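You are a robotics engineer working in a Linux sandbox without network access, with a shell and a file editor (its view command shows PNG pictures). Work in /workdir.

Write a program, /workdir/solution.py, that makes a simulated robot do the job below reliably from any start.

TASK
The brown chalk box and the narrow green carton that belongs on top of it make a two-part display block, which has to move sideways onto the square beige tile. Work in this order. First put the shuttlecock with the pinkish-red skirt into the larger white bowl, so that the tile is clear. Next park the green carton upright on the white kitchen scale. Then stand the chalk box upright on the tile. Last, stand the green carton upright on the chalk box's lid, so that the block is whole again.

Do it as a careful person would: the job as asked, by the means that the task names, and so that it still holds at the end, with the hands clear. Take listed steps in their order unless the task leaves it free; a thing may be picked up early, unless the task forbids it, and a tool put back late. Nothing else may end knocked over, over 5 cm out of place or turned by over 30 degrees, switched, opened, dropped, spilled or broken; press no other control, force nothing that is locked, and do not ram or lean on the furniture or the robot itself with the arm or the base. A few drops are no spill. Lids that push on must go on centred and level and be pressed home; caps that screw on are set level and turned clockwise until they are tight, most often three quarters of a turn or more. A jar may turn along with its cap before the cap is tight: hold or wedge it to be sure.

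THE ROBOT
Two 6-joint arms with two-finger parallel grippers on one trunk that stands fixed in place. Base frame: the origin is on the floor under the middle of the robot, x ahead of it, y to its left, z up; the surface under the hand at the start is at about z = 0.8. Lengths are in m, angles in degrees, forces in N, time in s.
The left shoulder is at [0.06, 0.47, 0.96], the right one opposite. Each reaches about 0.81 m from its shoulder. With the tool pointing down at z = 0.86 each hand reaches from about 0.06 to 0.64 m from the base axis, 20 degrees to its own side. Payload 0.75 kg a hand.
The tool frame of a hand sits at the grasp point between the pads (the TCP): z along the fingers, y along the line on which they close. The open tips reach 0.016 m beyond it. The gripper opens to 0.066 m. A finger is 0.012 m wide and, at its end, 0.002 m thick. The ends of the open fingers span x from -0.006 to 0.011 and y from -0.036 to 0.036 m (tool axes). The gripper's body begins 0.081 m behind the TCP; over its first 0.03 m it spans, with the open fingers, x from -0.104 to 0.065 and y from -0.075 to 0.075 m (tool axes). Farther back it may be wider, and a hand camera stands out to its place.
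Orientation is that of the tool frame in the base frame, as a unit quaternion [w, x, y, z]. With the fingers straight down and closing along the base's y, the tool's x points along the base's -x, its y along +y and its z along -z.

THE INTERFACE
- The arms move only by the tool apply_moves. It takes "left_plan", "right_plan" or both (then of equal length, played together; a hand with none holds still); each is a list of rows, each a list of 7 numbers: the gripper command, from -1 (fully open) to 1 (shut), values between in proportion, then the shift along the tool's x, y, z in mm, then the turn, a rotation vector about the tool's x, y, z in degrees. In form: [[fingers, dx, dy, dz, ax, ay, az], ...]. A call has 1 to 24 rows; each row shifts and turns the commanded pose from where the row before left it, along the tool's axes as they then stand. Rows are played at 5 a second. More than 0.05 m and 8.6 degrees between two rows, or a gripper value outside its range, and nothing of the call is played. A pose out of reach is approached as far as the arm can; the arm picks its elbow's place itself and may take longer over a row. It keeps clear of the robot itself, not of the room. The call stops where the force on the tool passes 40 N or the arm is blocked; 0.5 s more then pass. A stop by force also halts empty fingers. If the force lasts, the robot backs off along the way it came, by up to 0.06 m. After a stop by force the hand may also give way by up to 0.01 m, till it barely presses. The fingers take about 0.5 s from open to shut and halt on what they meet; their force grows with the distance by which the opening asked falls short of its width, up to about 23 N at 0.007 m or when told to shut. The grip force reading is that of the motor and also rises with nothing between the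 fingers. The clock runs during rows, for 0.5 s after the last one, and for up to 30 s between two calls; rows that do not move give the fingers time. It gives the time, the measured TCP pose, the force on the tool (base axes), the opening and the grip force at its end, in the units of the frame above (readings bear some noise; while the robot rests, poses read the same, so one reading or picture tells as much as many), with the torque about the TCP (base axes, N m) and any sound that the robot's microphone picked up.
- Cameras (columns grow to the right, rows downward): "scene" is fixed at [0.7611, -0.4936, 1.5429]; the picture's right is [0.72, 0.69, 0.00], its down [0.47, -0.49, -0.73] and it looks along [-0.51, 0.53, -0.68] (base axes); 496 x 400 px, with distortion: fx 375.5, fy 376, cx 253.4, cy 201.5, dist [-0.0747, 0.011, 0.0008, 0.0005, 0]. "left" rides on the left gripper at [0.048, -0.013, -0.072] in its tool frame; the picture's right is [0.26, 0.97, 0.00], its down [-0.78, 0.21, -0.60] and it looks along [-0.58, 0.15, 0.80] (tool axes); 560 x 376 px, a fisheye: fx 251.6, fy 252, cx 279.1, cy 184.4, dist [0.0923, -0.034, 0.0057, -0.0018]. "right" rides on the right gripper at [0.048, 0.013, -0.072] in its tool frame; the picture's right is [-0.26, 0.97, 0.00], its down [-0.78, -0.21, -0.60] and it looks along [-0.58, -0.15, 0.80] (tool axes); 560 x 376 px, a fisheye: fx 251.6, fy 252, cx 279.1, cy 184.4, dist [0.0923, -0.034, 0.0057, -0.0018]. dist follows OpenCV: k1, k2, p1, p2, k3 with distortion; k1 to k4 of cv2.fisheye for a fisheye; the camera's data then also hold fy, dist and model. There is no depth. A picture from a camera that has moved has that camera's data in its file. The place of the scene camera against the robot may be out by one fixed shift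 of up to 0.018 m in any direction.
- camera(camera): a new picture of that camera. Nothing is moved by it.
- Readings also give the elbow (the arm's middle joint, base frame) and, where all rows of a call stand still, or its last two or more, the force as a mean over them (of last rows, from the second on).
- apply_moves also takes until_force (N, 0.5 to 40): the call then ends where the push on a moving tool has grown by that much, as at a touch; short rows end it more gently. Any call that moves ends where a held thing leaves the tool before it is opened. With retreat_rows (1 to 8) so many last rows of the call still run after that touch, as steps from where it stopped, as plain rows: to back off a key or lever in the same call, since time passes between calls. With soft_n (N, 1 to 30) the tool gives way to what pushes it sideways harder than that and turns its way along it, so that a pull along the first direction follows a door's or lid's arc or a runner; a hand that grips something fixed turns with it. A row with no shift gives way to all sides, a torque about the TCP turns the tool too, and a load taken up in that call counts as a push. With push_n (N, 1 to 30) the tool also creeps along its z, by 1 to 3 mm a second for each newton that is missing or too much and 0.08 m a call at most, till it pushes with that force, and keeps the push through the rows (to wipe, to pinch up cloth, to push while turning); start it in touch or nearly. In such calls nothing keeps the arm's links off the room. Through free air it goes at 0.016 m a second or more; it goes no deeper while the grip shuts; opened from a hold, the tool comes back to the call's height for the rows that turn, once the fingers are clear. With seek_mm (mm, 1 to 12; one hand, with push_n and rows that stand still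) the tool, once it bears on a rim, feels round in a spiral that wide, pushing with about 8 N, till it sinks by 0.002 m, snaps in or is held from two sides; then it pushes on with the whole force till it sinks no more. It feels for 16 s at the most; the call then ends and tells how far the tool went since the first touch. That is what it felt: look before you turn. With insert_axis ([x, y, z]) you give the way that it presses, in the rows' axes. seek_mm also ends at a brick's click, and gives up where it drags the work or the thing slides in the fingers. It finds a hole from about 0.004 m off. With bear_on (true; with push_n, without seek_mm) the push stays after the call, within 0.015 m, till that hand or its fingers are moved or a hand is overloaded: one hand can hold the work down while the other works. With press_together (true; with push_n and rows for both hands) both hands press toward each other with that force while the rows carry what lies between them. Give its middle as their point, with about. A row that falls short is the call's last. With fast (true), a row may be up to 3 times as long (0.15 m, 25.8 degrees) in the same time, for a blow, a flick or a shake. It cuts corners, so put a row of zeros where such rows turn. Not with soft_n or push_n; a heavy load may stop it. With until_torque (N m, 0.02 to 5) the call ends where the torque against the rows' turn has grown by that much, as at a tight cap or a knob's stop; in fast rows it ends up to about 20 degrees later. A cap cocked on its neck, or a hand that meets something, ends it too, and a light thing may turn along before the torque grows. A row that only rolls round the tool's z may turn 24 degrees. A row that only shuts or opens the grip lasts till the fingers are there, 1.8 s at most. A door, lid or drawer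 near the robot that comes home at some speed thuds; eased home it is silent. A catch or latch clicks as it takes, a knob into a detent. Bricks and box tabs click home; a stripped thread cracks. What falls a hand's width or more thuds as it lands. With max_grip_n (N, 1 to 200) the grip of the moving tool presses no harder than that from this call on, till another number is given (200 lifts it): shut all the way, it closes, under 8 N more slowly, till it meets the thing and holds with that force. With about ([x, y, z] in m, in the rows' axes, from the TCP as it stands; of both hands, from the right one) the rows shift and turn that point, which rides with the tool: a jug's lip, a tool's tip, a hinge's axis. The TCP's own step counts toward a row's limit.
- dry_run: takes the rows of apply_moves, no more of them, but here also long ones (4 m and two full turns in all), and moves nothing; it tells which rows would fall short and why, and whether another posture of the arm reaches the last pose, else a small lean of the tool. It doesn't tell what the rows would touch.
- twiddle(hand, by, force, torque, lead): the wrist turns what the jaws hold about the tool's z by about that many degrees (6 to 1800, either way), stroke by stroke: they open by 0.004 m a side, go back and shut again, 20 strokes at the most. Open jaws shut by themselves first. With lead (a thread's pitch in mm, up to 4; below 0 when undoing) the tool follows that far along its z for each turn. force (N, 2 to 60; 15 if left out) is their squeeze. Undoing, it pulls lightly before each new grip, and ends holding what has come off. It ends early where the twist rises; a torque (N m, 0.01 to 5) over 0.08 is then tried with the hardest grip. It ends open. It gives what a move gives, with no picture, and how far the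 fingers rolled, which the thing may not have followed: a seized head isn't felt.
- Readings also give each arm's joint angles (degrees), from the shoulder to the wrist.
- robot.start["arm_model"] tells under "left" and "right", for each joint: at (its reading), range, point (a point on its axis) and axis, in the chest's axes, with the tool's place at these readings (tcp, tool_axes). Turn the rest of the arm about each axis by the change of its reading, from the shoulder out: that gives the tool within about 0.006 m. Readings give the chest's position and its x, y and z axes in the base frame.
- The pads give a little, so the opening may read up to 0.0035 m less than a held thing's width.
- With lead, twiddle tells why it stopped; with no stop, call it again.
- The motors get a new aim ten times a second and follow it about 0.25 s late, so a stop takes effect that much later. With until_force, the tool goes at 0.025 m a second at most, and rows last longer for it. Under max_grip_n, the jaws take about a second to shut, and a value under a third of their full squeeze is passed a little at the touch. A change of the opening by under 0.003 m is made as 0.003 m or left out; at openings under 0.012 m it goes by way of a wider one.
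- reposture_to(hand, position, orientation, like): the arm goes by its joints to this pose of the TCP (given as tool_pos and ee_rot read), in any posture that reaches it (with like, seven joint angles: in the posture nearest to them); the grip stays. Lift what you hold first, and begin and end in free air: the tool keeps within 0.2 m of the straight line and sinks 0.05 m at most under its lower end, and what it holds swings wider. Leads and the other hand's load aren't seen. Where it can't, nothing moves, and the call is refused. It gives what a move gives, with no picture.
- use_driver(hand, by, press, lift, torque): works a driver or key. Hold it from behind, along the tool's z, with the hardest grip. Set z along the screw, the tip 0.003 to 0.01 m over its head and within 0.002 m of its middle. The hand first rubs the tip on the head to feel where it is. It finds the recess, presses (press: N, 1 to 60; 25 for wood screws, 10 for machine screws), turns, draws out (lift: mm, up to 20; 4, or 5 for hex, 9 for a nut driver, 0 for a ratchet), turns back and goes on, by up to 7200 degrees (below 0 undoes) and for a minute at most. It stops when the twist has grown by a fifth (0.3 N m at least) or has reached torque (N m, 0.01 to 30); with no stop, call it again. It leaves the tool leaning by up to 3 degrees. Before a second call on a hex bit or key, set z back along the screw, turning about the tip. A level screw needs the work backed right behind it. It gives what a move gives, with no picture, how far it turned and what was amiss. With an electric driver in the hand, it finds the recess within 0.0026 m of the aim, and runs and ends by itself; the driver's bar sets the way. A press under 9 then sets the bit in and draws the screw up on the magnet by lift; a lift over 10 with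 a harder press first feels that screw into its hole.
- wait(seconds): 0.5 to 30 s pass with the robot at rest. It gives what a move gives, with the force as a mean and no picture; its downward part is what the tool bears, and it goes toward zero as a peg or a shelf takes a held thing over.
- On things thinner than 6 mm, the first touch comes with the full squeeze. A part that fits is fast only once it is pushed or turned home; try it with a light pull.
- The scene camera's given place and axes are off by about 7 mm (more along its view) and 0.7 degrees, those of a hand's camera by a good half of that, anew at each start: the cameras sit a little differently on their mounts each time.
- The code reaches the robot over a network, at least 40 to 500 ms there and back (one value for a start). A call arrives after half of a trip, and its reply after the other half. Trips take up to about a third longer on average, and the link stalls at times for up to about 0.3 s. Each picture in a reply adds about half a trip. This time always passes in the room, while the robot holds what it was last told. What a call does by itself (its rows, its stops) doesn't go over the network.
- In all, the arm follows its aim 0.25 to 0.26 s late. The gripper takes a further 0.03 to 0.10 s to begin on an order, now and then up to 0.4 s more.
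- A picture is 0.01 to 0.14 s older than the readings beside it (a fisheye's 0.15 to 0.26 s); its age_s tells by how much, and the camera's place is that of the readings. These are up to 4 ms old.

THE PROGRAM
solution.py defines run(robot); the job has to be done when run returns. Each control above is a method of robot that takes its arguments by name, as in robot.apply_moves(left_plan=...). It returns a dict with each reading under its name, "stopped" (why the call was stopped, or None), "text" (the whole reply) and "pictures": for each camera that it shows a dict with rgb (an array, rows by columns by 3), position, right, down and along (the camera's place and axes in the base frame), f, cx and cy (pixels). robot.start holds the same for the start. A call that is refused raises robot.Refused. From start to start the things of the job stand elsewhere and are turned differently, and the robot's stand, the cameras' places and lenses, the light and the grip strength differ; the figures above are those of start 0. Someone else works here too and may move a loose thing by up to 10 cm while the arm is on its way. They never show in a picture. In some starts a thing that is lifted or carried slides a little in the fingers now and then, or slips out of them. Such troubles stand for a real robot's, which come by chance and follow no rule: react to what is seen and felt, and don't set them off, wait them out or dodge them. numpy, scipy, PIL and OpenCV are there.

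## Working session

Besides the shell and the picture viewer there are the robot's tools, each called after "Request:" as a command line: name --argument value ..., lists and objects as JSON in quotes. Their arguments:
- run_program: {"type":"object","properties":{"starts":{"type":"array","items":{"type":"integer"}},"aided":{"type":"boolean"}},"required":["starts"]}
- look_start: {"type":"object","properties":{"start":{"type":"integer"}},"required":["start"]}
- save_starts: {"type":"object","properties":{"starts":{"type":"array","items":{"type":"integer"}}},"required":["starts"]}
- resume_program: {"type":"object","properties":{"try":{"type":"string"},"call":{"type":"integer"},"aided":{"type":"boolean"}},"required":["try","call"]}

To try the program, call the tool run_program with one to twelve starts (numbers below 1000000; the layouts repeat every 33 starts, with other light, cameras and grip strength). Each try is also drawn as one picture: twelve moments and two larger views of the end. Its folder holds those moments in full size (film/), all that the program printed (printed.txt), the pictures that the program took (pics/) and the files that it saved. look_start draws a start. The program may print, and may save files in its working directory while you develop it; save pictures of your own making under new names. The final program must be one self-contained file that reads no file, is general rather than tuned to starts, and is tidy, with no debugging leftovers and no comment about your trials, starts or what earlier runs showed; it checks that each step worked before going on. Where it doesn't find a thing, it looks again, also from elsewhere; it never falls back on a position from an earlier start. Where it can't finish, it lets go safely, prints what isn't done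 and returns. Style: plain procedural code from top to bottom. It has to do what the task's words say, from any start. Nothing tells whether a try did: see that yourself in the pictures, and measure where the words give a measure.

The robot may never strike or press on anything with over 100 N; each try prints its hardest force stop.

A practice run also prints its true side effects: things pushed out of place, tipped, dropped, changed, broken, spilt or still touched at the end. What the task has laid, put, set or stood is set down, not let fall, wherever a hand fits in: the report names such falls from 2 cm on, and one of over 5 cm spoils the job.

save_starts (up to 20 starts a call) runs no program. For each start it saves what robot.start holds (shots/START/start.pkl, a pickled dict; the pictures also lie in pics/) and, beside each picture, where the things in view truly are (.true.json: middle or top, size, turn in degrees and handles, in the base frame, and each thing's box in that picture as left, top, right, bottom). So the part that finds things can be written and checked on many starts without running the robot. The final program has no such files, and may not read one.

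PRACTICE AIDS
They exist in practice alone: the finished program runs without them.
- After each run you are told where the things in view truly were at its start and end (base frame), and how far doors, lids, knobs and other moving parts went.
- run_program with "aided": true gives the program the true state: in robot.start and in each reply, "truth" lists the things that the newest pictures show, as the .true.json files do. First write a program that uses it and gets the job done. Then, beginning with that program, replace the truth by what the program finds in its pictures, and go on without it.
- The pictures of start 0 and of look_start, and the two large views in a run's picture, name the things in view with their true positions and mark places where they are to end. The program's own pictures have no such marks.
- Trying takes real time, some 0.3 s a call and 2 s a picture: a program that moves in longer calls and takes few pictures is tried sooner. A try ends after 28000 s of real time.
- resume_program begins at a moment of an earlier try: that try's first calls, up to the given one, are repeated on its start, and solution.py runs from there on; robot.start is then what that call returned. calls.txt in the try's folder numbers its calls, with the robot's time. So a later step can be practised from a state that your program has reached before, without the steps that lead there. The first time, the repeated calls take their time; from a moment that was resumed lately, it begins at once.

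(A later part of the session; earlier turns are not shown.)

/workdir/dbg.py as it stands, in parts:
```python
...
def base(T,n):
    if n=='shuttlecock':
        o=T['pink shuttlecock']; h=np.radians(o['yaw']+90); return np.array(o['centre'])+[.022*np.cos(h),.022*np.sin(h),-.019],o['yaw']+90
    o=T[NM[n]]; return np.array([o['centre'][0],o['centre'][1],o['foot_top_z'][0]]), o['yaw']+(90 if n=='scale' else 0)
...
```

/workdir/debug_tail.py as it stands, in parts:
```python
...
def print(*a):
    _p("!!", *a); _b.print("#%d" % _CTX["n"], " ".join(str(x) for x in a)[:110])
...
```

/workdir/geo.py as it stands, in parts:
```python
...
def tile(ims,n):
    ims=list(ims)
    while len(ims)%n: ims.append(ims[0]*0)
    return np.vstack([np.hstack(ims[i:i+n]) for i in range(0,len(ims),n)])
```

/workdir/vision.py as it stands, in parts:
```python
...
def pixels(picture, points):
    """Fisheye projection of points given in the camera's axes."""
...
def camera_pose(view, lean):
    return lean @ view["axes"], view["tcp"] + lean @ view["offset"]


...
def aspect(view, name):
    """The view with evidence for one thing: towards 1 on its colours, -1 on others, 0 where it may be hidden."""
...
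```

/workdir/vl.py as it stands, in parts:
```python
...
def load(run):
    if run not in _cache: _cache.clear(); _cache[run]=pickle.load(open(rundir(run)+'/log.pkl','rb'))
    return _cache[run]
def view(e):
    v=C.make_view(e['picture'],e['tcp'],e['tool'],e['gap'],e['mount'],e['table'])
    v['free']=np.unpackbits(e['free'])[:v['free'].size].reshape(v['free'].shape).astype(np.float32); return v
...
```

```bash
cd /workdir && cat job.py
```

```text
def tool_axes(heading, tilt):
    """Fingers down, leaning by tilt towards heading and closing across it."""
    return Rotation.from_euler("ZY", [heading, 180 - tilt], degrees=True).as_matrix()


def direction(heading):
    return np.array([np.cos(np.radians(heading)), np.sin(np.radians(heading)), 0.0])


def bearing(vector):
    return np.degrees(np.arctan2(vector[1], vector[0]))


def nearest(angle, wish, period):
    """The angle, give or take whole periods, that is nearest to wish."""
    return wish + (angle - wish + period / 2) % period - period / 2


def flat(vector):
    return np.linalg.norm(vector[:2])


def upright(place, heading=0.0):
    return {"p": np.array(place, float), "R": turn(UP * np.radians(heading)), "z": place[2]}


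def picture_axes(picture):
    return Rotation.from_matrix(np.array([picture["right"], picture["down"], picture["along"]], float).T).as_matrix()


def read(arm, name):
    return np.array(arm["reply"][arm["side"] + "_" + name], float)


def tcp(arm):
    return read(arm, "tool_pos")


def read_axes(arm):
    return Rotation.from_quat(np.roll(read(arm, "ee_rot"), -1)).as_matrix()


def outward(arm, place):
    return bearing(place - arm["shoulder"])


def holding(arm):
    return arm["load"] is not None and read(arm, "finger_gap") > 0.015


def held_pose(arm):
    tool = arm["lean"] @ read_axes(arm)
    base = tcp(arm) + tool @ arm["load"]["p"]
    return {"p": base, "R": tool @ arm["load"]["R"], "z": base[2], "held": True}


def make_arm(robot, side, known, lost):
    """All that is kept about one arm.

    aim: the commanded axes; lean: how the hand truly leans from its readings.
    Both arms share known, the last pose of each thing, and lost, the things that have to be searched for.
    """
    arm = {"robot": robot, "side": side, "known": known, "lost": lost, "reply": robot.start,
           "shoulder": np.array(SHOULDERS[side]), "grip": -1.0, "lean": np.eye(3), "load": None}
    picture = robot.start["pictures"][side]
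    arm["aim"] = read_axes(arm)
    axes = arm["aim"].T @ picture_axes(picture)
    arm["given place"] = (picture["position"] - tcp(arm)) @ arm["aim"]
    arm["mount"] = axes, find_mount(picture, axes, np.array(CAMERA_ON_HAND[side]))[0]
    arm["table"] = table_colour(picture)
    return arm


def move(arm, shift, rotation=None, step=0.025, rest=0):
    """Shift the commanded pose along the base's axes and turn it to rotation."""
    start = arm["aim"]
    arm["aim"] = start if rotation is None else rotation
    swing = Rotation.from_matrix(start.T @ arm["aim"]).as_rotvec()
    count = int(np.ceil(max(1, np.linalg.norm(shift) / step, np.degrees(np.linalg.norm(swing)) / 6)))
    rows = [[*(1000 * shift @ start @ turn(swing * i / count) / count), *np.degrees(swing / count)] for i in range(count)]
    rows = [[float(v) for v in [arm["grip"], *row]] for row in rows + [[0] * 6] * rest]
    for i in range(0, len(rows), 24):
        arm["reply"] = arm["robot"].apply_moves(**{arm["side"] + "_plan": rows[i:i + 24]}, max_grip_n=GRIP_FORCE)
        if arm["reply"]["stopped"]:
            break
    if arm["reply"]["stopped"] or Rotation.from_matrix(arm["aim"].T @ read_axes(arm)).magnitude() > 0.15:
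        arm["aim"] = read_axes(arm)
        raise RuntimeError(arm["reply"]["stopped"] or "the arm has fallen short")


def stretch(arm, position, rotation):
    return np.linalg.norm(position - WRIST * rotation[:, 2] - arm["shoulder"])


def least_tilt(arm, floor, goals):
    """The least tilt from floor on with which the arm easily reaches each (position, heading), or else the best one."""
    def excess(tilt):
        return max(EASY_REACH, *(stretch(arm, position, tool_axes(heading, tilt)) for position, heading in goals))

    return min(range(floor, 52, 2), key=lambda tilt: excess(tilt) + 0.0002 * tilt)


def within_reach(arm, position, rotation):
    position = np.array(position, float)
    while stretch(arm, position, rotation) > FULL_REACH and flat(position - arm["shoulder"]) > 0.2:
        position -= 0.002 * direction(outward(arm, position))
    return position


def go(arm, position, heading, tilt, step=0.025):
    """Move to a pose, or as near to it as the arm reaches, allowing for the hand's lean."""
    rotation = arm["lean"].T @ tool_axes(heading, tilt)
    position = within_reach(arm, position, rotation)
    now = nearest(bearing(arm["aim"][:, 1]) - 90, outward(arm, tcp(arm)), 360)
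    then = nearest(heading, outward(arm, position), 360)
    if abs(then - now) > 130:
        move(arm, (position - tcp(arm)) / 2, tool_axes((now + then) / 2, tilt), step)
    move(arm, position - tcp(arm), rotation, step, rest=1)
    if np.linalg.norm(position - tcp(arm)) > 0.03:
        move(arm, position - tcp(arm), rest=1)


def rise(arm, height):
    """Go up until the tool is at least at this height."""
    for _ in range(3):
        if tcp(arm)[2] < height:
            move(arm, within_reach(arm, [*tcp(arm)[:2], height + 0.012], arm["aim"]) - tcp(arm), step=0.015)


def withdraw(arm):
    """Go up and back towards the shoulder, out of the other arm's way."""
    rise(arm, max(1.1, tcp(arm)[2] + 0.02))
    spare = flat(tcp(arm) - arm["shoulder"]) - 0.36
    if spare > 0.02:
        move(arm, -spare * direction(outward(arm, tcp(arm))), step=0.02)


def look(arm):
    picture = arm["robot"].camera(camera=arm["side"])["pictures"][arm["side"]]
    tool = picture_axes(picture) @ arm["mount"][0].T
    view = make_view(picture, picture["position"] - tool @ arm["given place"], tool, float(read(arm, "finger_gap")),
                     arm["mount"], arm["table"])
    return without(view, arm["lean"], arm["load"]["name"], held_pose(arm)) if holding(arm) else view


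def find(arm, view, name, guess, radius, slack):
    """The pose of a thing that is seen within radius of a guess, or None. slack: degrees that the lean may change."""
    pose = search(aspect(view, name), arm["lean"], slack, guess, radius)
    return pose if pose["match"] > SHAPES[name]["least"] else None


def remember(arm, name, pose):
    arm["known"][name], arm["lean"] = pose, pose["lean"]
    arm["lost"].discard(name)


def observe(arm, name, slack=2.0, view=None):
    """Whether a thing is seen around where it last was."""
    pose = find(arm, view or look(arm), name, arm["known"][name], 0.12, slack)
    arm["lost"].add(name)
    if pose:
        remember(arm, name, pose)
    return pose is not None


def survey(arm, name, levels, attempt):
    """If a thing is lost, look for it on these levels from one viewpoint after another."""
    viewpoints = VIEWPOINTS[arm["side"]]
    for index in range(attempt, attempt + len(viewpoints)):
        if name not in arm["lost"]:
            return
        position, heading, tilt, middle = viewpoints[index % len(viewpoints)]
        if np.linalg.norm(position - tcp(arm)) > 0.03:
            rise(arm, 1.07)
            go(arm, position, heading, arm["load"]["tilt"] if holding(arm) else tilt)
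        view = look(arm)
        fits = [pose for z in levels if (pose := find(arm, view, name, upright([*middle, z]), 0.24, 2.5))]
        if fits:
            remember(arm, name, max(fits, key=lambda pose: pose["match"]))
    if name in arm["lost"]:
        raise RuntimeError(f"the {name} is not to be seen")


def home_in(arm, name, side_angle, floor_tilt, goals, stage):
    """Come down over a thing, looking at each station. Gives the point to grip, the heading and the tilt."""
    grasp, known = GRASPS[name], arm["known"]
    nudges, heading = 0, None
    for _ in range(20):
        point = known[name]["p"] + UP * grasp["height"]
        if heading is None:
            heading = nearest(bearing(known[name]["R"][:, 0]), outward(arm, point) + side_angle, grasp["period"])
            tilt = least_tilt(arm, floor_tilt, [(point + UP * (grasp["depth"] + 0.035), heading), *goals])
        back, height = grasp["stations"][stage]
        station = point + UP * (grasp["depth"] + height) - back * direction(heading)
        if nudges:
            station[2] = max(station[2] - 0.004, tcp(arm)[2] - 0.002)
        go(arm, station, heading, tilt)
        if not observe(arm, name, 2.0 if stage < 2 else 1.0):
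            if stage == 0:
                raise RuntimeError(f"the {name} is not where it was")
            stage, nudges = 0, 0
            continue
        moved = known[name]["p"] + UP * grasp["height"] - point
        turned = nearest(bearing(known[name]["R"][:, 0]) - heading, 0, grasp["period"])
        point, heading = point + moved, heading + turned
        if flat(moved) > (0.012 if stage > 1 else 0.035) or abs(turned) > 15:
            stage, nudges, heading = 0, 0, None
        elif stage < len(grasp["stations"]) - 1:
            stage += 1
        elif abs((point - tcp(arm)) @ direction(heading + 90)) < grasp["play"] and abs(turned) < 6:
            return point, heading - turned, tilt
        else:
            stage, nudges = (stage, nudges + 1) if nudges < 3 else (1, 0)
    raise RuntimeError(f"the hand does not settle over the {name}")


def enter(arm, name, point):
    """Lower the open fingers past the thing's top in short steps. Gives whether they got by without meeting it."""
    for height in (0.018, 0.011, 0.004):
        goal = point + UP * (GRASPS[name]["depth"] + height)
        move(arm, goal - tcp(arm), step=0.006)
        if tcp(arm)[2] > goal[2] + 0.003 and read(arm, "wrist_force")[2] > 11:
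            rise(arm, goal[2] + 0.045)
            return False
    move(arm, point - tcp(arm), step=0.01)
    return True


def take(arm, name, side_angle, floor_tilt, goals=()):
    """Grip a thing from above, with a tilt that also reaches the goals, and lift it."""
    for stage in (0, 1, 1):
        point, heading, tilt = home_in(arm, name, side_angle, floor_tilt, goals, stage)
        if enter(arm, name, point):
            break
    else:
        raise RuntimeError(f"a finger keeps meeting the top of the {name}")
    arm["grip"] = 1.0
    move(arm, 0 * UP, rest=2)
    gap, (least, most) = read(arm, "finger_gap"), GRASPS[name]["widths"]
    if not least < gap < most:
        raise RuntimeError(f"the fingers have missed the {name}")
    pose, tool = arm["known"][name], tool_axes(heading, tilt)
    lengthwise = nearest(heading, bearing(pose["R"][:, 0]), 180) + 90 * (name == "carton" and gap > 0.0412)
    arm["load"] = {"name": name, "p": (pose["p"] - tcp(arm)) @ tool * [1, 0, 1], "heading": heading, "tilt": tilt,
                   "R": tool.T @ turn(UP * np.radians(lengthwise)), "from": pose["p"]}
    arm["lost"].add(name)
    rise(arm, tcp(arm)[2] + 0.04)


def carry(arm, base, heading):
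    """Bring the base of the held thing to a place."""
    load = arm["load"]
    go(arm, base - tool_axes(heading, load["tilt"]) @ load["p"], heading, load["tilt"], step=0.02)
    if not holding(arm):
        raise RuntimeError(f"the {load['name']} has slipped out")


def lift_to(arm, level):
    rise(arm, tcp(arm)[2] + level - held_pose(arm)["p"][2])


def hover(arm, name, spot, heading, aside, heights):
    """Bring the held thing over spot(pose) of another thing, looking at that first from the side, then from above."""
    known = arm["known"]
    for shift in [aside + UP * heights[0]] + [UP * heights[1]] * 3:
        goal = spot(known[name]) + shift
        carry(arm, goal, heading)
        if not observe(arm, name):
            raise RuntimeError(f"the {name} is not where it was")
        if flat(spot(known[name]) - held_pose(arm)["p"]) < 0.018:
            return spot(known[name])
    raise RuntimeError(f"the hand does not settle over the {name}")


def let_go(arm, opening=-1.0):
    """Open the fingers and draw them back out: from the box level, lest they lift its lid."""
    name, pose = arm["load"]["name"], held_pose(arm)
    remember(arm, name, dict(upright(pose["p"], bearing(pose["R"][:, 0])), lean=arm["lean"]))
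    arm["grip"], arm["load"] = opening, None
    move(arm, 0 * UP, rest=2)
    back = -arm["aim"][:, 2]
    move(arm, 0.1 * unit(back * [1, 1, 0]) if name == "box" else (GRASPS[name]["depth"] + 0.06) * back, step=0.012)
    arm["grip"] = -1.0


def set_down(arm, shift):
    """Lower the held thing by about shift, in the end step by step until it bears, and let go of it."""
    level = tcp(arm)[2] + shift[2]
    move(arm, shift + UP * min(0.009, -shift[2] - 0.004), step=0.006)
    free = read(arm, "wrist_force")[2]
    for _ in range(12):
        move(arm, -0.004 * UP)
        push = read(arm, "wrist_force")[2]
        if push > 18 or push > max(free + 6, 9) and tcp(arm)[2] < level + 0.01:
            break
    else:
        raise RuntimeError(f"the {arm['load']['name']} finds nothing to stand on")
    move(arm, 0.003 * UP)
    let_go(arm)


def watch(right, left, name, levels, attempt):
    """Put the right hand where it sees a thing from the side that faces away from the left arm."""
    for index in range(4):
        survey(right, name, levels, attempt + index // 2)
        place = right["known"][name]["p"]
        heading = outward(left, place) + 168 - 12 * (attempt % 2)
        position = place * [1, 1, 0] - 0.22 * direction(heading) + 1.07 * UP
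        rise(right, 1.0)
        go(right, position, heading, 30)
        if observe(right, name) and flat(right["known"][name]["p"] - place) < 0.04:
            return
    raise RuntimeError(f"the {name} is not to be seen")


def stand_on(right, left, support, height):
    """Stand what the left hand holds on the middle of another thing, guided by the right hand's camera.

    The thing waits short of the support, where it hides none of it, and then goes over it.
    """
    known, name = left["known"], left["load"]["name"]
    offset, over, doubted = 0 * UP, False, False
    lift_to(left, known[support]["p"][2] + height + 0.04)
    for _ in range(9):
        before = known[support]["p"]
        goal = before + UP * height - offset
        heading = outward(left, goal)
        short = 0.11 * direction(heading)
        if support == "box":
            heading += np.clip(nearest(bearing(known[support]["R"][:, 0]) - heading, 0, 90), -20, 20)
        carry(left, goal + 0.04 * UP if over else goal + 0.06 * UP - short, heading)
        view, held = look(right), held_pose(left)
        thing = find(right, view, name, dict(held, p=held["p"] + offset, z=held["z"] + offset[2]), 0.03 if over else 0.06, 0.3)
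        if not thing:
            raise RuntimeError(f"the {name} is not seen in the hand")
        offset = thing["p"] - held["p"]
        seen = observe(right, support, 0.3, without(view, right["lean"], name, thing))
        if not seen and not over:
            raise RuntimeError(f"the {support} is not where it was")
        if flat(known[support]["p"] - before) > 0.06:
            raise RuntimeError(f"the {support} has been moved")
        shift = known[support]["p"] + UP * height - thing["p"]
        if over and (seen or doubted) and flat(shift) < 0.01:
            break
        over, doubted = seen or doubted, doubted or not seen
    else:
        raise RuntimeError(f"the {name} does not settle over the {support}")
    set_down(left, shift)
    left["lost"].discard(support)
    withdraw(left)
    known[name] = upright(known[support]["p"] + UP * height, bearing(thing["R"][:, 0]))
    if not observe(right, name, 0.3) or flat(known[name]["p"] - known[support]["p"]) > 0.02:
        raise RuntimeError(f"the {name} does not stand on the {support}")


def put_shuttlecock_in_bowl(right, left, attempt):
    known = right["known"]
    survey(right, "bowl", [TABLE_Z], attempt)
    if not holding(right):
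        survey(right, "shuttlecock", [TILE_Z], attempt)
        known.setdefault("tile", upright([*known["shuttlecock"]["p"][:2], TABLE_Z]))
        right["lost"].discard("tile")
        take(right, "shuttlecock", 0, 10)
    heading = right["load"]["heading"]
    to_cork = 0.024 * held_pose(right)["R"][:, 0]
    lift_to(right, TABLE_Z + 0.1)
    aside = 0.12 * direction(nearest(heading + 90, bearing(tcp(right) - known["bowl"]["p"]), 180)) - 0.03 * direction(heading)
    middle = hover(right, "bowl", lambda bowl: bowl["p"] + to_cork, heading, aside, (0.14, 0.1))
    carry(right, middle + 0.05 * UP, heading)
    carry(right, middle + 0.019 * UP, heading)
    let_go(right, -0.4)
    right["lost"].add("shuttlecock")
    go(right, known["bowl"]["p"] + 0.17 * UP - 0.02 * direction(heading), heading, 10)
    view = look(right)
    if not observe(right, "bowl", view=view):
        raise RuntimeError("the bowl is not where it was")
    axes, eye = camera_pose(view, right["lean"])
    inside = known["bowl"]["p"] + 0.03 * UP + np.concatenate([circle(16) * r for r in (0.008, 0.02, 0.032, 0.044)])
    if np.mean(sample(aspect(view, "shuttlecock")["seen"], pixels(view["picture"], (inside - eye) @ axes)) > 0) < 0.15:
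        raise RuntimeError("the shuttlecock is not in the bowl")


def pan(scale):
    """The middle of the scale's pan, which lies beyond its display."""
    return scale["p"] + 0.018 * scale["R"][:, 0] * np.sign(scale["R"][0, 0]) + UP * (SCALE_Z - TABLE_Z)


def park_carton_on_scale(right, left, attempt):
    known = left["known"]
    survey(left, "scale", [TABLE_Z], attempt)
    if not holding(left):
        if attempt == 0:
            survey(left, "box", [TABLE_Z], attempt)
            known["carton"] = upright([*known["box"]["p"][:2], TABLE_Z + BOX_HEIGHT], bearing(known["box"]["R"][:, 0]))
            left["lost"].discard("carton")
        survey(left, "carton", [TABLE_Z + BOX_HEIGHT, SCALE_Z, TABLE_Z], attempt)
        take(left, "carton", 0, 22)
    heading, tilt = outward(left, pan(known["scale"])) - 45, left["load"]["tilt"]
    aside = -0.08 * direction(heading)
    lift_to(left, TABLE_Z + BOX_HEIGHT + 0.03)
    carry(left, pan(known["scale"]) + aside + UP * (held_pose(left)["p"][2] - SCALE_Z), heading)
    middle = hover(left, "scale", pan, heading, aside, (0.07, 0.04))
    left["long side"] = nearest(bearing(held_pose(left)["R"][:, 0]) - outward(left, middle), 0, 180)
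    set_down(left, middle - held_pose(left)["p"])
    go(left, middle - 0.09 * direction(heading) + 0.2 * UP, heading, tilt)
    view = look(left)
    if not (observe(left, "carton", view=view)
            and observe(left, "scale", view=without(view, left["lean"], "carton", known["carton"]))
            and flat(known["carton"]["p"] - pan(known["scale"])) < 0.035):
        raise RuntimeError("the carton does not stand on the scale")


def stand_box_on_tile(right, left, attempt):
    known = left["known"]
    if attempt == 0:
        watch(right, left, "tile", [TABLE_Z], attempt)
    if not holding(left):
        survey(left, "box", [TABLE_Z, TILE_Z], attempt)
        rise(left, 1.01)
        goal = known["tile"]["p"] + UP * 0.16
        take(left, "box", 0, 22, [(goal, outward(left, goal))])
    if attempt > 0:
        withdraw(left)
        watch(right, left, "tile", [TABLE_Z], attempt)
    stand_on(right, left, "tile", TILE_Z - TABLE_Z)


def stand_carton_on_box(right, left, attempt):
    known = left["known"]
    watch(right, left, "box", [TILE_Z], attempt)
    if not holding(left):
        survey(left, "carton", [SCALE_Z, TILE_Z + BOX_HEIGHT, TABLE_Z], attempt)
        rise(left, max(1.01, known["carton"]["p"][2] + 0.17))
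        goal = known["box"]["p"] + UP * (BOX_HEIGHT + 0.14)
        take(left, "carton", left["long side"], 26, [(goal, outward(left, goal))])
    stand_on(right, left, "box", BOX_HEIGHT)


def back_off(arm):
    """After a mishap: open empty fingers and draw back."""
    if not holding(arm):
        arm["grip"], arm["load"] = -1.0, None
        move(arm, 0 * UP)
    withdraw(arm)


def put_back(arm):
    """Set down what is still held where it was taken."""
    if holding(arm):
        place = arm["load"]["from"]
        carry(arm, np.array([*place[:2], max(held_pose(arm)["p"][2], place[2] + 0.04)]), arm["load"]["heading"])
        set_down(arm, place - held_pose(arm)["p"])
        withdraw(arm)


def tried(robot, action, *arguments):
    try:
        action(*arguments)
    except (RuntimeError, robot.Refused) as trouble:
        print(f"{action.__name__.replace('_', ' ')}: {trouble}")
        return False
    return True


def run(robot):
    known, lost = {}, set(SHAPES)
    right, left = (make_arm(robot, side, known, lost) for side in ("right", "left"))
    tried(robot, go, left, *VIEWPOINTS["left"][0][:3])
    steps = [put_shuttlecock_in_bowl, park_carton_on_scale, stand_box_on_tile, stand_carton_on_box]
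    for index, step in enumerate(steps):
        arm = left if index else right
        for attempt in range(ATTEMPTS):
            if tried(robot, step, right, left, attempt):
                break
            tried(robot, back_off, arm)
        else:
            tried(robot, put_back, arm)
            print("Not done:", ", ".join(step.__name__.replace("_", " ") for step in steps[index:]))
            return
    print("Done.")
```

```bash
cd /workdir && cat debug_tail.py lg.sh vl.py st.py neg.py
```

```text
# ---- DEBUG (not part of the final program) ----
import pickle as _pickle, copy as _copy, traceback as _tb, builtins as _b
np.set_printoptions(precision=1, suppress=True, linewidth=200)
_LOG, _T, _CTX, _LINES = [], {}, {"step": ""}, []
_NM = {"box": "chalk box", "carton": "gel carton", "tile": "swatch tile", "scale": "kitchen scale", "bowl": "mixing bowl", "shuttlecock": "pink shuttlecock"}
def _p(*a): _LINES.append(" ".join(str(x) for x in a))
def print(*a):
    _p("!!", *a); _b.print("#%d" % _CTX["n"], " ".join(str(x) for x in a)[:110])
def _i(v): return "[" + " ".join("%d" % round(x) for x in v) + "]"
def _note(r):
    for t in r.get("truth") or []:
        if "centre" in t and "yaw" in t:
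            old = _T.get(t["name"])
            if old is not None and t["name"] in _NM.values() and np.linalg.norm(np.subtract(old["centre"], t["centre"])) > 0.0025:
                _CTX["true"] = _CTX.get("true", "") + " {%s %s %.0f/%d}" % (t["name"].split()[-1][:6], _i(np.array(t["centre"]) * 1e3), t["yaw"], t["tilt"])
                if np.linalg.norm(np.subtract(old["centre"], t["centre"])) > 0.015 and _CTX.get("load") != t["name"]: print("JUMP", t["name"], old["centre"], old["yaw"], "->", t["centre"], t["yaw"], "tilt", t["tilt"])
            _T[t["name"]] = t
def _base(n):
    o = _T.get(_NM[n])
    if o is None: return None
    if n == "shuttlecock":
        return np.array(o["centre"]) + 0.022 * direction(o["yaw"] + 103) - 0.019 * UP, o["yaw"] + 103
    return np.array([*o["centre"][:2], o["foot_top_z"][0]]), o["yaw"] + (90 if n == "scale" else 0)
def _show(n, pose):
    b = _base(n)
    err = "" if b is None else "err %s %.0f" % (_i((pose["p"] - b[0]) * 1e3), nearest(bearing(pose["R"][:, 0]) - b[1], 0, SHAPES[n]["period"]))
    return "%s %s %.0f/%.0f e%.2f f%.2f sh%.2f m%.2f %s" % (n, _i(pose["p"] * 1e3), bearing(pose["R"][:, 0]), np.degrees(np.arccos(min(1, pose["R"][2, 2]))), pose["edges"], pose["fill"], pose["shown"], pose["match"], err)
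_move, _look, _find, _search, _run = move, look, find, search, run
def move(arm, shift, *a, **k):
    _CTX["load"] = arm["load"] and _NM[arm["load"]["name"]]
    try: _move(arm, shift, *a, **k)
    finally:
        _p(" mv", arm["side"][0], "#%d" % _CTX["n"], _i(shift * 1e3), "->", _i(read(arm, "tool_pos") * 1e3), "F", _i(read(arm, "wrist_force")), "g%.1f" % (1e3 * read(arm, "finger_gap")), "J", _i(read(arm, "joint angles")[3:]), _CTX.pop("true", ""))
def look(arm):
    v = _look(arm)
    _CTX["look"] = {"side": arm["side"], "n": _CTX["n"], "picture": v["picture"], "tcp": v["tcp"], "tool": v["axes"] @ arm["mount"][0].T, "gap": float(read(arm, "finger_gap")), "mount": arm["mount"], "table": arm["table"], "T": dict(_T)}
    return v
def search(*a, **k):
    _CTX["pose"] = _search(*a, **k)
    return _CTX["pose"]
def find(arm, view, name, guess, radius, slack):
    lean = arm["lean"]
    pose = _find(arm, view, name, guess, radius, slack)
    _LOG.append(dict(_CTX["look"], name=name, guess=guess, radius=radius, slack=slack, lean=lean, pose=_CTX["pose"], ok=pose is not None, free=np.packbits(view["free"] > 0.5)))
    _p("FIND", len(_LOG) - 1, arm["side"][0], "r%.2f" % radius, "lean", Rotation.from_matrix(_CTX["pose"]["lean"]).as_rotvec(degrees=True)[:2], _show(name, _CTX["pose"]), "" if pose else "REJECTED")
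    return pose
class _Proxy:
    def __init__(self, robot): self._r = robot; self.start = robot.start; self.Refused = robot.Refused; _CTX["n"] = 0; _note(robot.start)
    def __getattr__(self, name):
        def call(**k):
            r = getattr(self._r, name)(**k); _CTX["n"] += 1; _note(r)
            extra = [l for l in r.get("text", "").split("\n") if l and not l.startswith(("t:", "left_", "right_", "chest", "truth", "left joints allow", "right joints allow", "stops so far"))]
            if extra and name != "camera": _p("   TEXT", " | ".join(extra)[:200])
            return r
        return call
def run(robot):
    try: _run(_Proxy(robot))
    finally:
        _pickle.dump(_LOG, open("log.pkl", "wb")); open("log.txt", "w").write("\n".join(_LINES) + "\n")
#!/bin/bash
# lg.sh start from-pattern count  (latest run of that start, or NNN_startS)
case $1 in *_*) d=runs/$1;; *) d=$(ls -d runs/*_start$1 | tail -1);; esac
sed -n "/$2/,\$p" $d/log.txt | cut -c1-200 | head -${3:-40}
"""vl.py cols scale run:idx,idx ... : draw logged fits (env RE=1: replay with the present code; BOX=x0,y0,x1,y1 crops)"""
from dbg import *
import sys, os, glob, core as C
def rundir(run): return glob.glob(f'/workdir/runs/*{run}')[0] if '_' in run else sorted(glob.glob(f'/workdir/runs/*_start{run}'))[-1]
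_cache={}
def load(run):
    if run not in _cache: _cache.clear(); _cache[run]=pickle.load(open(rundir(run)+'/log.pkl','rb'))
    return _cache[run]
def view(e):
    v=C.make_view(e['picture'],e['tcp'],e['tool'],e['gap'],e['mount'],e['table'])
    v['free']=np.unpackbits(e['free'])[:v['free'].size].reshape(v['free'].shape).astype(np.float32); return v
def replay(e,v=None): return C.search(C.aspect(v or view(e),e['name']),e['lean'],e['slack'],e['guess'],e['radius'])
def line(e,p):
    n=e['name']; s='%s %6s'%(e['side'][0],n[:6])
    try:
        b,y=base(e['T'],n); y+=13*(n=='shuttlecock'); s+=' err %s %.0f'%(((p['p']-b)*1e3).round().astype(int),wrap(yaw(p['R'])-y,C.SHAPES[n]['period']))
    except KeyError: s+=' at %s'%(p['p']*1e3).round()
    return s+' lean %s e%.2f f%.2f sh%.2f m%.2f'%(rv(p['lean'])[:2],p['edges'],p['fill'],p['shown'],p['match'])
if __name__=='__main__':
    ims=[]; cols=int(sys.argv[1]); k=float(sys.argv[2])
    for spec in sys.argv[3:]:
        run,idx=spec.split(':'); L=load(run)
        for i in idx.split(','):
            e=L[int(i)]; v=view(e); im=canvas(v,k); p=replay(e,v) if os.environ.get('RE') else e['pose']
            print(run,i,line(e,p)); draw(im,v,p['lean'],e['name'],p,k)
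            if os.environ.get('BOX'):
                x0,y0,x1,y1=[int(int(a)*k) for a in os.environ['BOX'].split(',')]; im=im[y0:y1,x0:x1].copy()
            cv2.putText(im,f'{run[-7:]}:{i}',(5,im.shape[0]-8),0,0.5,(0,255,255),1); ims.append(im)
    cv2.imwrite('v/a.png',tile(ims,cols))
"""st.py [RE=1] runs... : statistics of fits per thing; lists the doubtful ones"""
from vl import *
from multiprocessing import Pool
def one(run):
    out=[]
    for i,e in enumerate(load(run)):
        if os.environ.get('ONLY') and e['name'] not in os.environ['ONLY']: continue
        p=replay(e) if os.environ.get('RE') else e['pose']
        try: b,y=base(e['T'],e['name']); err=np.linalg.norm((p['p']-b)[:2])
        except KeyError: err=1
        out.append((e['name']+('*' if e['guess'].get('held') else ''),err,p['match'],f"{run}:{i} r{e['radius']} "+line(e,p)))
    return out
if __name__=='__main__':
    runs=[os.path.basename(d) for a in sys.argv[1:] for d in sorted(glob.glob(f'/workdir/runs/{a}*')) if os.path.exists(d+'/log.pkl')]
    R=sum(Pool(2).map(one,runs),[])
    for n in sorted({r[0] for r in R}):
        good=[r for r in R if r[0]==n and r[1]<0.045]; bad=[r for r in R if r[0]==n and r[1]>=0.045]; least=C.SHAPES[n.strip('*')]['least']
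        print(n,len(good),'true m',np.percentile([r[2] for r in good],[0,10,50]).round(2).tolist(),'false',sorted([round(r[2],2) for r in bad])[::-1][:6],'least',least)
        for r in [r for r in good if r[2]<least+0.1]+[r for r in bad if r[2]>least-0.1]: print('    ',r[3])
"""neg.py runs: best match when the true thing is masked out"""
from vl import *
from multiprocessing import Pool
def one(run):
    out=[]
    for i,e in enumerate(load(run)):
        if e['guess'].get('held') or not e['ok'] or (i%2 and e['radius']<.2): continue
        v=C.without(view(e),e['pose']['lean'],e['name'],e['pose']); p=replay(e,v)
        out.append((e['name'],p['match'],f"{run}:{i} r{e['radius']} "+line(e,p)))
    return out
if __name__=='__main__':
    runs=[os.path.basename(d) for a in sys.argv[1:] for d in sorted(glob.glob(f'/workdir/runs/{a}*'))]
    R=sum(Pool(2).map(one,runs),[])
    for n in sorted({r[0] for r in R}):
        r=sorted([r for r in R if r[0]==n],key=lambda r:-r[1]); print(n,len(r),[round(x[1],2) for x in r[:8]]); print('    ',r[0][2])
```

```bash
cd /workdir && grep -n "FIND.*carton" runs/009_start14/log.txt | cut -c1-170 | head -30; echo; grep -n "FIND.*carton" runs/009_start12/log.txt | cut -c1-170 | head -30; cat dbg.py
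```

```text
30:FIND 9 l r0.12 lean [-2.1 -1.2] carton [372 231 920] 40/0 e0.82 f0.52 sh1.00 m1.12 err [4 -4 2] -1 
32:FIND 10 l r0.12 lean [-0.9 -0.1] carton [369 235 918] 39/0 e0.98 f0.53 sh1.00 m1.29 err [1 0 0] -2 
34:FIND 11 l r0.12 lean [-0.8  0.4] carton [369 235 918] 40/0 e0.97 f0.65 sh0.97 m1.29 err [1 0 0] -1 
56:FIND 14 l r0.12 lean [-0.6 -0.1] carton [367 398 817] 34/0 e0.78 f0.07 sh1.00 m0.91 err [-2 0 -1] -1 
99:FIND 27 l r0.12 lean [-0.5  0.5] carton [372 399 818] 34/0 e0.57 f0.12 sh1.00 m0.72 err [3 1 0] -1 
101:FIND 28 l r0.12 lean [-0.9  1. ] carton [371 400 817] 35/0 e0.52 f0.05 sh0.99 m0.64 err [2 2 -1] -0 REJECTED
103:FIND 29 l r0.12 lean [-0.6  0.5] carton [372 399 818] 34/0 e0.55 f0.09 sh1.00 m0.69 err [3 1 0] -1 REJECTED
110:FIND 31 l r0.24 lean [0.6 8.7] carton [208 -131 819] 180/0 e0.53 f0.03 sh1.00 m0.41 err [-161 -529 1] -35 REJECTED
111:FIND 32 l r0.24 lean [-1.7  6.4] carton [221 31 935] 58/0 e0.39 f-0.20 sh1.00 m0.30 err [-148 -367 117] 23 REJECTED
112:FIND 33 l r0.24 lean [0.8 2.4] carton [381 40 804] 118/0 e0.37 f0.00 sh1.00 m0.47 err [12 -358 -14] 83 REJECTED
114:FIND 34 l r0.24 lean [-0.4  0.6] carton [365 400 818] 36/0 e0.60 f-0.01 sh1.00 m0.59 err [-4 2 0] 1 REJECTED
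115:FIND 35 l r0.24 lean [1. 7.] carton [226 334 928] 89/0 e0.48 f-0.05 sh0.98 m0.42 err [-143 -64 110] 54 REJECTED
116:FIND 36 l r0.24 lean [-0.8  7. ] carton [226 228 800] 90/0 e0.56 f0.16 sh1.00 m0.59 err [-143 -170 -18] 55 REJECTED
118:FIND 37 l r0.24 lean [-0.4  0.9] carton [371 398 815] 35/0 e0.60 f0.08 sh1.00 m0.63 err [2 0 -3] -0 REJECTED
119:FIND 38 l r0.24 lean [-8.5 -1.3] carton [234 227 930] 88/0 e0.49 f0.00 sh1.00 m0.37 err [-135 -171 112] 53 REJECTED
120:FIND 39 l r0.24 lean [0.1 0.4] carton [382 406 806] 35/0 e0.60 f0.09 sh1.00 m0.64 err [13 8 -12] 0 REJECTED
127:FIND 41 l r0.24 lean [-0.   6.7] carton [227 248 819] 89/0 e0.53 f0.23 sh1.00 m0.60 err [-142 -150 1] 54 REJECTED
128:FIND 42 l r0.24 lean [-0.3  6.7] carton [228 328 928] 90/0 e0.49 f0.06 sh0.99 m0.49 err [-141 -70 110] 55 REJECTED
129:FIND 43 l r0.24 lean [-0.9  6.7] carton [227 226 800] 90/0 e0.56 f0.24 sh1.00 m0.63 err [-142 -172 -18] 55 REJECTED
131:FIND 44 l r0.24 lean [-0.   1.1] carton [370 399 816] 35/0 e0.54 f0.05 sh1.00 m0.56 err [1 1 -2] -0 REJECTED
132:FIND 45 l r0.24 lean [-9.3 -1.7] carton [237 274 932] -1/0 e0.55 f-0.21 sh1.00 m0.30 err [-132 -124 114] -36 REJECTED
133:FIND 46 l r0.24 lean [ 1.9 -1.5] carton [404 422 802] -145/0 e0.55 f0.08 sh1.00 m0.58 err [35 24 -16] -0 REJECTED
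135:FIND 47 l r0.24 lean [-0.7  4.3] carton [236 -135 817] 173/0 e0.29 f0.17 sh1.00 m0.35 err [-133 -533 -1] -42 REJECTED
136:FIND 48 l r0.24 lean [-0.3  9.1] carton [206 -39 930] 89/0 e0.50 f0.16 sh1.00 m0.42 err [-163 -437 112] 54 REJECTED
137:FIND 49 l r0.24 lean [-0.8  4.2] carton [238 -153 799] 172/0 e0.32 f0.16 sh1.00 m0.39 err [-131 -551 -19] -43 REJECTED
145:FIND 51 l r0.24 lean [-0.2  0.8] carton [372 400 815] 35/0 e0.65 f0.15 sh1.00 m0.71 err [3 2 -3] 0 
146:FIND 52 l r0.24 lean [-0.8  1.6] carton [310 354 928] 31/0 e0.40 f0.01 sh0.85 m0.41 err [-59 -44 110] -4 REJECTED
147:FIND 53 l r0.24 lean [-0.1  0.6] carton [379 404 807] 36/0 e0.66 f0.15 sh1.00 m0.72 err [10 6 -11] 1 
149:FIND 54 l r0.12 lean [-0.7  0.2] carton [386 410 802] 124/0 e0.66 f0.15 sh1.00 m0.82 err [17 12 -16] 89 
151:FIND 55 l r0.12 lean [-0.4  0.2] carton [372 400 817] -145/0 e0.51 f0.05 sh0.96 m0.64 err [3 2 -1] 0 REJECTED

30:FIND 9 l r0.12 lean [ 3.  -6.9] carton [496 173 914] 62/0 e0.95 f0.38 sh1.00 m1.14 err [-1 11 -4] 2 
32:FIND 10 l r0.12 lean [ 3.2 -7. ] carton [497 172 915] 62/0 e0.97 f0.41 sh1.00 m1.17 err [0 10 -3] 2 
34:FIND 11 l r0.12 lean [ 3.3 -6.5] carton [497 172 915] 62/0 e0.91 f0.15 sh0.95 m1.02 err [0 10 -3] 2 
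67:FIND 18 l r0.12 lean [ 6.8 -2.5] carton [430 341 827] -157/0 e0.96 f0.62 sh1.00 m1.23 err [8 -3 9] 2 
172:FIND 56 l r0.12 lean [ 0.6 -5.6] carton [403 368 835] 45/0 e0.51 f0.10 sh1.00 m0.55 err [-19 24 17] 24 REJECTED
180:FIND 58 l r0.24 lean [ 6.5 -6.9] carton [414 46 819] 21/0 e0.27 f-0.72 sh1.00 m-0.09 err [-8 -298 1] 0 REJECTED
181:FIND 59 l r0.24 lean [ 4.  -6.7] carton [396 37 927] 13/0 e0.35 f-0.77 sh1.00 m0.06 err [-26 -307 109] -8 REJECTED
182:FIND 60 l r0.24 lean [ 4.6 -7.2] carton [201 -73 800] 104/0 e0.69 f-0.19 sh0.36 m0.49 err [-221 -417 -18] 83 REJECTED
184:FIND 61 l r0.24 lean [ 5.3 -4.2] carton [414 340 818] 20/0 e0.85 f0.24 sh1.00 m1.02 err [-8 -4 0] -1 
185:FIND 62 l r0.24 lean [ 5.1 -7.9] carton [301 406 924] 90/0 e0.61 f-0.11 sh1.00 m0.41 err [-121 62 106] 69 REJECTED
186:FIND 63 l r0.24 lean [ 5.1 -4.3] carton [417 339 814] 20/0 e0.86 f0.24 sh1.00 m1.03 err [-5 -5 -4] -1 
188:FIND 64 l r0.12 lean [ 1.3 -6. ] carton [411 373 806] 28/0 e0.78 f0.26 sh1.00 m0.88 err [-11 29 -12] 7 
190:FIND 65 l r0.12 lean [ 2.9 -5.3] carton [417 368 808] 29/0 e0.85 f0.09 sh0.80 m0.98 err [-5 24 -10] 8 
192:FIND 66 l r0.12 lean [ 2.7 -4.7] carton [419 366 807] 29/0 e0.83 f0.14 sh0.76 m0.98 err [-3 22 -11] 8 
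202:FIND 67 r r0.06 lean [-1.5 -0.3] carton [350 50 1010] 97/3 e0.98 f0.87 sh1.00 m1.30 err [16 0 5] -16 
205:FIND 69 r r0.03 lean [-1.4 -0.5] carton [399 -32 972] 90/4 e0.91 f0.89 sh1.00 m1.23 err [15 -3 6] -23 
218:FIND 71 r r0.12 lean [-1.3 -0.7] carton [398 -28 933] 112/0 e0.94 f0.84 sh1.00 m1.26 err [6 0 3] -1 
from geo import *
import vision as V, time
np.set_printoptions(precision=1,suppress=True,linewidth=220)
NM={'box':'chalk box','carton':'gel carton','tile':'swatch tile','scale':'kitchen scale','bowl':'mixing bowl'}
def base(T,n):
    if n=='shuttlecock':
        o=T['pink shuttlecock']; h=np.radians(o['yaw']+90); return np.array(o['centre'])+[.022*np.cos(h),.022*np.sin(h),-.019],o['yaw']+90
    o=T[NM[n]]; return np.array([o['centre'][0],o['centre'][1],o['foot_top_z'][0]]), o['yaw']+(90 if n=='scale' else 0)
def yaw(R): return np.degrees(np.arctan2(R[1,0],R[0,0]))
def wrap(a,p): return (a+p/2)%p-p/2
def mount_of(p,read,cam):
    ax=Rof(read[cam+'_ee_rot']).T@camR(p)
    pl,q=V.find_mount(p,ax,np.array(V.CAMERA_ON_HAND[cam])); return (ax,pl),q
def view_of(p,read,cam,mount,table):
    return V.make_view(p,np.array(read[cam+'_tool_pos']),Rof(read[cam+'_ee_rot']),read[cam+'_finger_gap'],mount,table)
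def canvas(v,k=1.0):
    im=v['picture']['rgb'][...,::-1].copy(); im[v['free']<.5]//=2; im[v['free']<.5,0]+=40
    return cv2.resize(im,None,fx=k,fy=k,interpolation=cv2.INTER_CUBIC)
def draw(im,v,lean,n,pose,k=1.0,col=(255,0,0)):
    ax,eye=V.camera_pose(v,lean); P,al,a,b=np.moveaxis(V.SHAPES[n]['edges']@pose['R'].T,1,0); P=P+pose['p']
    fa,fb=((eye-P)*a).sum(1)>0,((eye-P)*b).sum(1)>0; vis=(fa|fb) if V.SHAPES[n]['creases'] else fa^fb
    for u in V.pixels(v['picture'],(P[vis]-eye)@ax):
        x,y=np.round((u+.5)*k-.5).astype(int)
        if 0<=x<im.shape[1] and 0<=y<im.shape[0]: im[y,x]=col
def rv(R): return Rot.from_matrix(R).as_rotvec(degrees=True)

def rep(tag,n,pose,lean,b,y,t=0):
    print(tag,'%6s err'%n[:6],(pose['p']-b)*1e3,'yaw %.1f'%wrap(yaw(pose['R'])-y,V.SHAPES[n]['period']),'lean',rv(lean)[:2],'e %.2f f %.2f sh %.2f sc %.2f t %.1f'%(pose['edges'],pose['fill'],pose['shown'],pose['score'],t))
```

```bash
cd /workdir && RE=1 python3 vl.py 3 0.8 14:14,27,28,41 12:56,64
```

```text
14 14 l carton err [-2  0 -1] -1 lean [-0.6 -0.1] e0.80 f0.30 sh1.00 m1.02
14 27 l carton err [3 1 0] -1 lean [-0.6  0.5] e0.64 f0.34 sh1.00 m0.88
14 28 l carton err [ 1  2 -1] -1 lean [-0.9  1. ] e0.57 f0.06 sh0.99 m0.69
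14 41 l carton err [-142 -150    1] 54 lean [-0.   6.7] e0.53 f0.23 sh1.00 m0.59
12 56 l carton err [-19  24  17] 24 lean [ 0.5 -5.5] e0.53 f0.20 sh1.00 m0.61
12 64 l carton err [-11  29 -12] 7 lean [ 1.3 -6. ] e0.83 f0.34 sh1.00 m0.97
```

View /workdir/v/a.png

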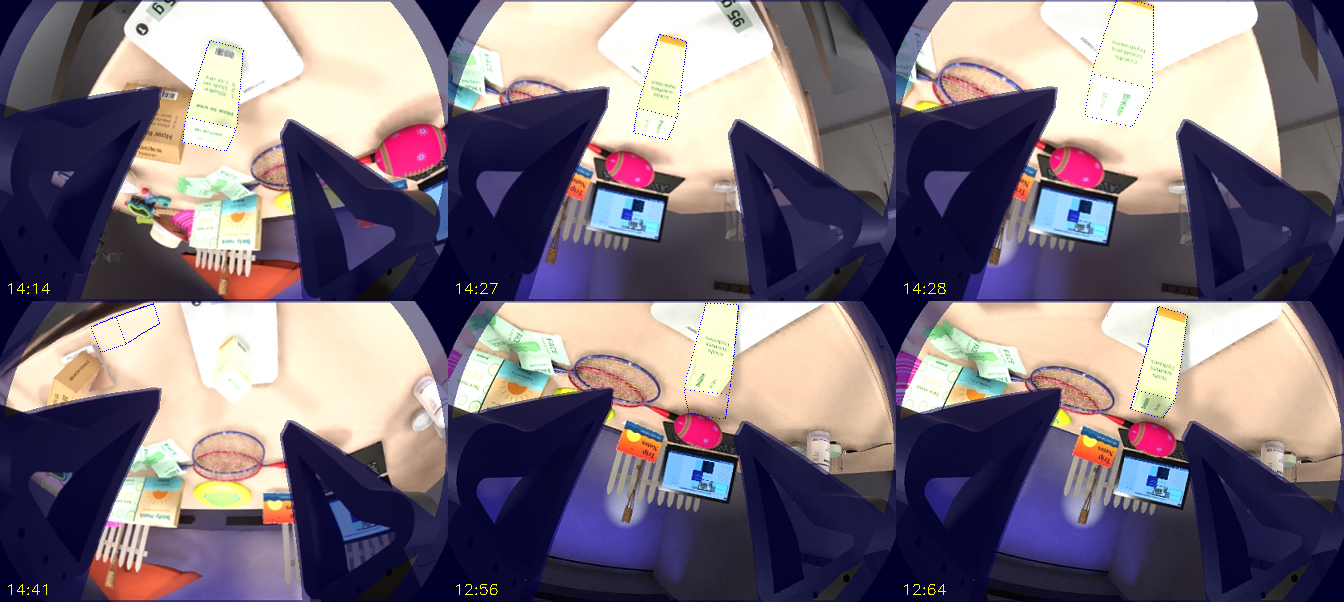

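```bash
cd /workdir && cat > ex.py <<'EOF'
from vl import *
ims=[]
for spec in sys.argv[1:]:
    run,idx=spec.split(':'); L=load(run)
    for i in idx.split(','):
        e=L[int(i)]; v=view(e); a=C.aspect(v,e['name'])
        b,y=base(e['T'],e['name']); ax,eye=C.camera_pose(v,e['pose']['lean'])
        u=C.pixels(v['picture'],(b+[0,0,.07]-eye)@ax).astype(int); x0,y0=max(u[0]-70,0),max(u[1]-90,0)
        rgb=v['picture']['rgb']; c=rgb[y0:y0+180,x0:x0+140,::-1]
        s=((a['seen'][y0:y0+180,x0:x0+140]+1)*127.5).astype(np.uint8)
        st=np.clip((c.astype(float)-170)*3,0,255).astype(np.uint8)
        ims.append(cv2.resize(np.hstack([st,np.dstack([s]*3)]),None,fx=1.6,fy=1.6))
        print(spec,i,'table tint',e['table'].round(2).tolist(),'face',np.median(rgb[u[1]-6:u[1]+6,u[0]-8:u[0]+8].reshape(-1,3),0),'side',np.median(rgb[u[1]+20:u[1]+30,u[0]+40:u[0]+50].reshape(-1,3),0),'mean',rgb.mean((0,1)))
cv2.imwrite('v/a.png',tile(ims,3))
EOF
python3 ex.py 14:14,27,28,41 12:56,64
```

```text
14:14,27,28,41 14 table tint [0.1599999964237213, -0.12999999523162842] face [226.5 245.5 195.5] side [225.5 189.  163. ] mean [146.1 132.1 124.1]
14:14,27,28,41 27 table tint [0.1599999964237213, -0.12999999523162842] face [254. 255. 213.] side [255. 255. 233.] mean [131.5 124.4 122.3]
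14:14,27,28,41 28 table tint [0.1599999964237213, -0.12999999523162842] face [236.  255.  209.5] side [255. 255. 253.] mean [137.5 129.1 126.3]
14:14,27,28,41 41 table tint [0.1599999964237213, -0.12999999523162842] face [254. 255. 254.] side [255. 249. 224.] mean [152.5 138.  128.6]
12:56,64 56 table tint [0.15000000596046448, -0.15000000596046448] face [254. 225. 193.] side [255. 255. 211.] mean [121.  109.4 107.5]
12:56,64 64 table tint [0.15000000596046448, -0.15000000596046448] face [255. 226. 192.] side [252. 255. 210.] mean [124.3 112.4 111.1]
```

View /workdir/v/a.png

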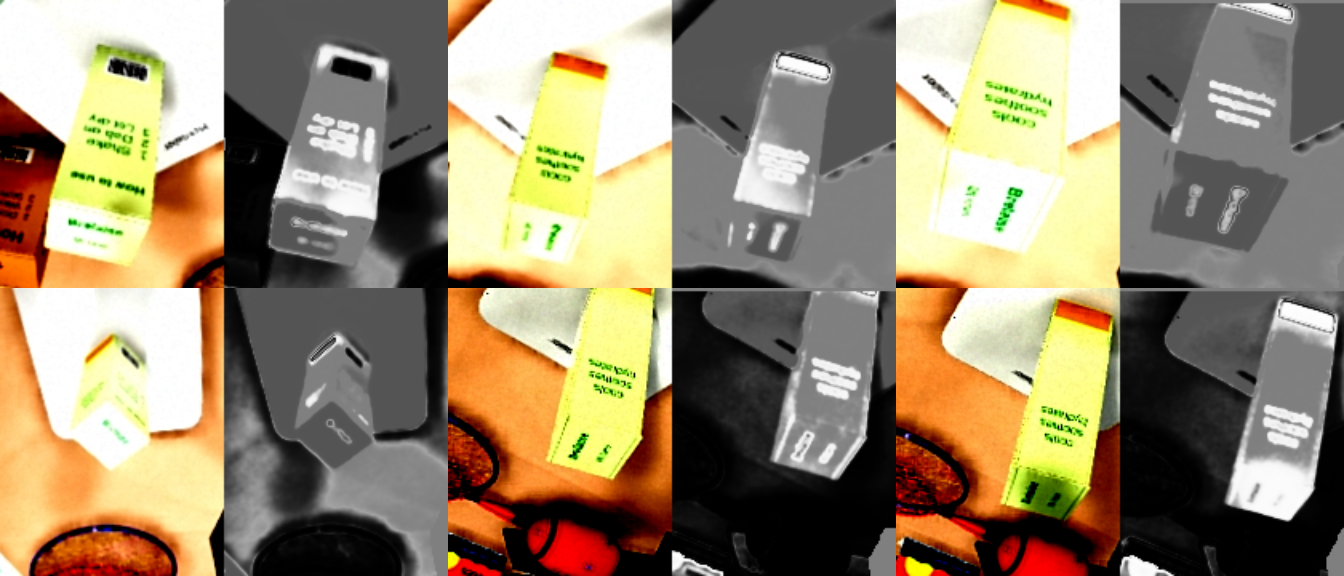

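```bash
cd /workdir && (time RE=1 ONLY=carton python3 st.py 007 008 009) 2>&1 | cut -c1-150 | head -60; nproc
```

```text
carton 199 true m [0.61, 0.94, 1.24] false [np.float64(0.61), np.float64(0.6), np.float64(0.6), np.float64(0.59), np.float64(0.59), np.float64(0.58)] 
     009_start12:56 r0.12 l carton err [-19  24  17] 24 lean [ 0.5 -5.5] e0.53 f0.20 sh1.00 m0.61
     009_start14:28 r0.12 l carton err [ 1  2 -1] -1 lean [-0.9  1. ] e0.57 f0.06 sh0.99 m0.69
     009_start14:29 r0.12 l carton err [3 1 0] -1 lean [-0.6  0.5] e0.61 f0.19 sh1.00 m0.78
     009_start14:44 r0.24 l carton err [ 2  0 -2] 0 lean [-0.2  1. ] e0.59 f0.10 sh1.00 m0.63
     009_start14:46 r0.24 l carton err [ 25  18 -15] -0 lean [ 1.3 -0.5] e0.60 f0.13 sh1.00 m0.65
     009_start14:55 r0.12 l carton err [ 11  10 -14] 90 lean [ 0.5 -1.2] e0.51 f0.13 sh0.98 m0.66
     009_start14:57 r0.12 l carton err [ 2  2 -1] -0 lean [-0.7  0.9] e0.57 f0.08 sh0.99 m0.70
     009_start14:58 r0.12 l carton err [ 4  3 -1] 1 lean [-0.4  0.4] e0.62 f0.18 sh1.00 m0.79
     009_start14:59 r0.12 l carton err [  9   9 -16] 90 lean [-0.5  0.6] e0.55 f-0.03 sh1.00 m0.64
     009_start14:61 r0.12 l carton err [ 2  2 -1] -0 lean [-0.7  1. ] e0.55 f0.07 sh0.99 m0.67
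     009_start14:38 r0.24 l carton err [-135 -171  112] 53 lean [-8.5 -1.3] e0.64 f0.00 sh1.00 m0.60
     009_start14:43 r0.24 l carton err [-142 -172  -18] 55 lean [-0.9  6.7] e0.56 f0.24 sh1.00 m0.61
carton* 26 true m [0.99, 1.14, 1.25] false [] least 0.7

real	0m56.870s
user	1m49.965s
sys	0m1.600s
2
```

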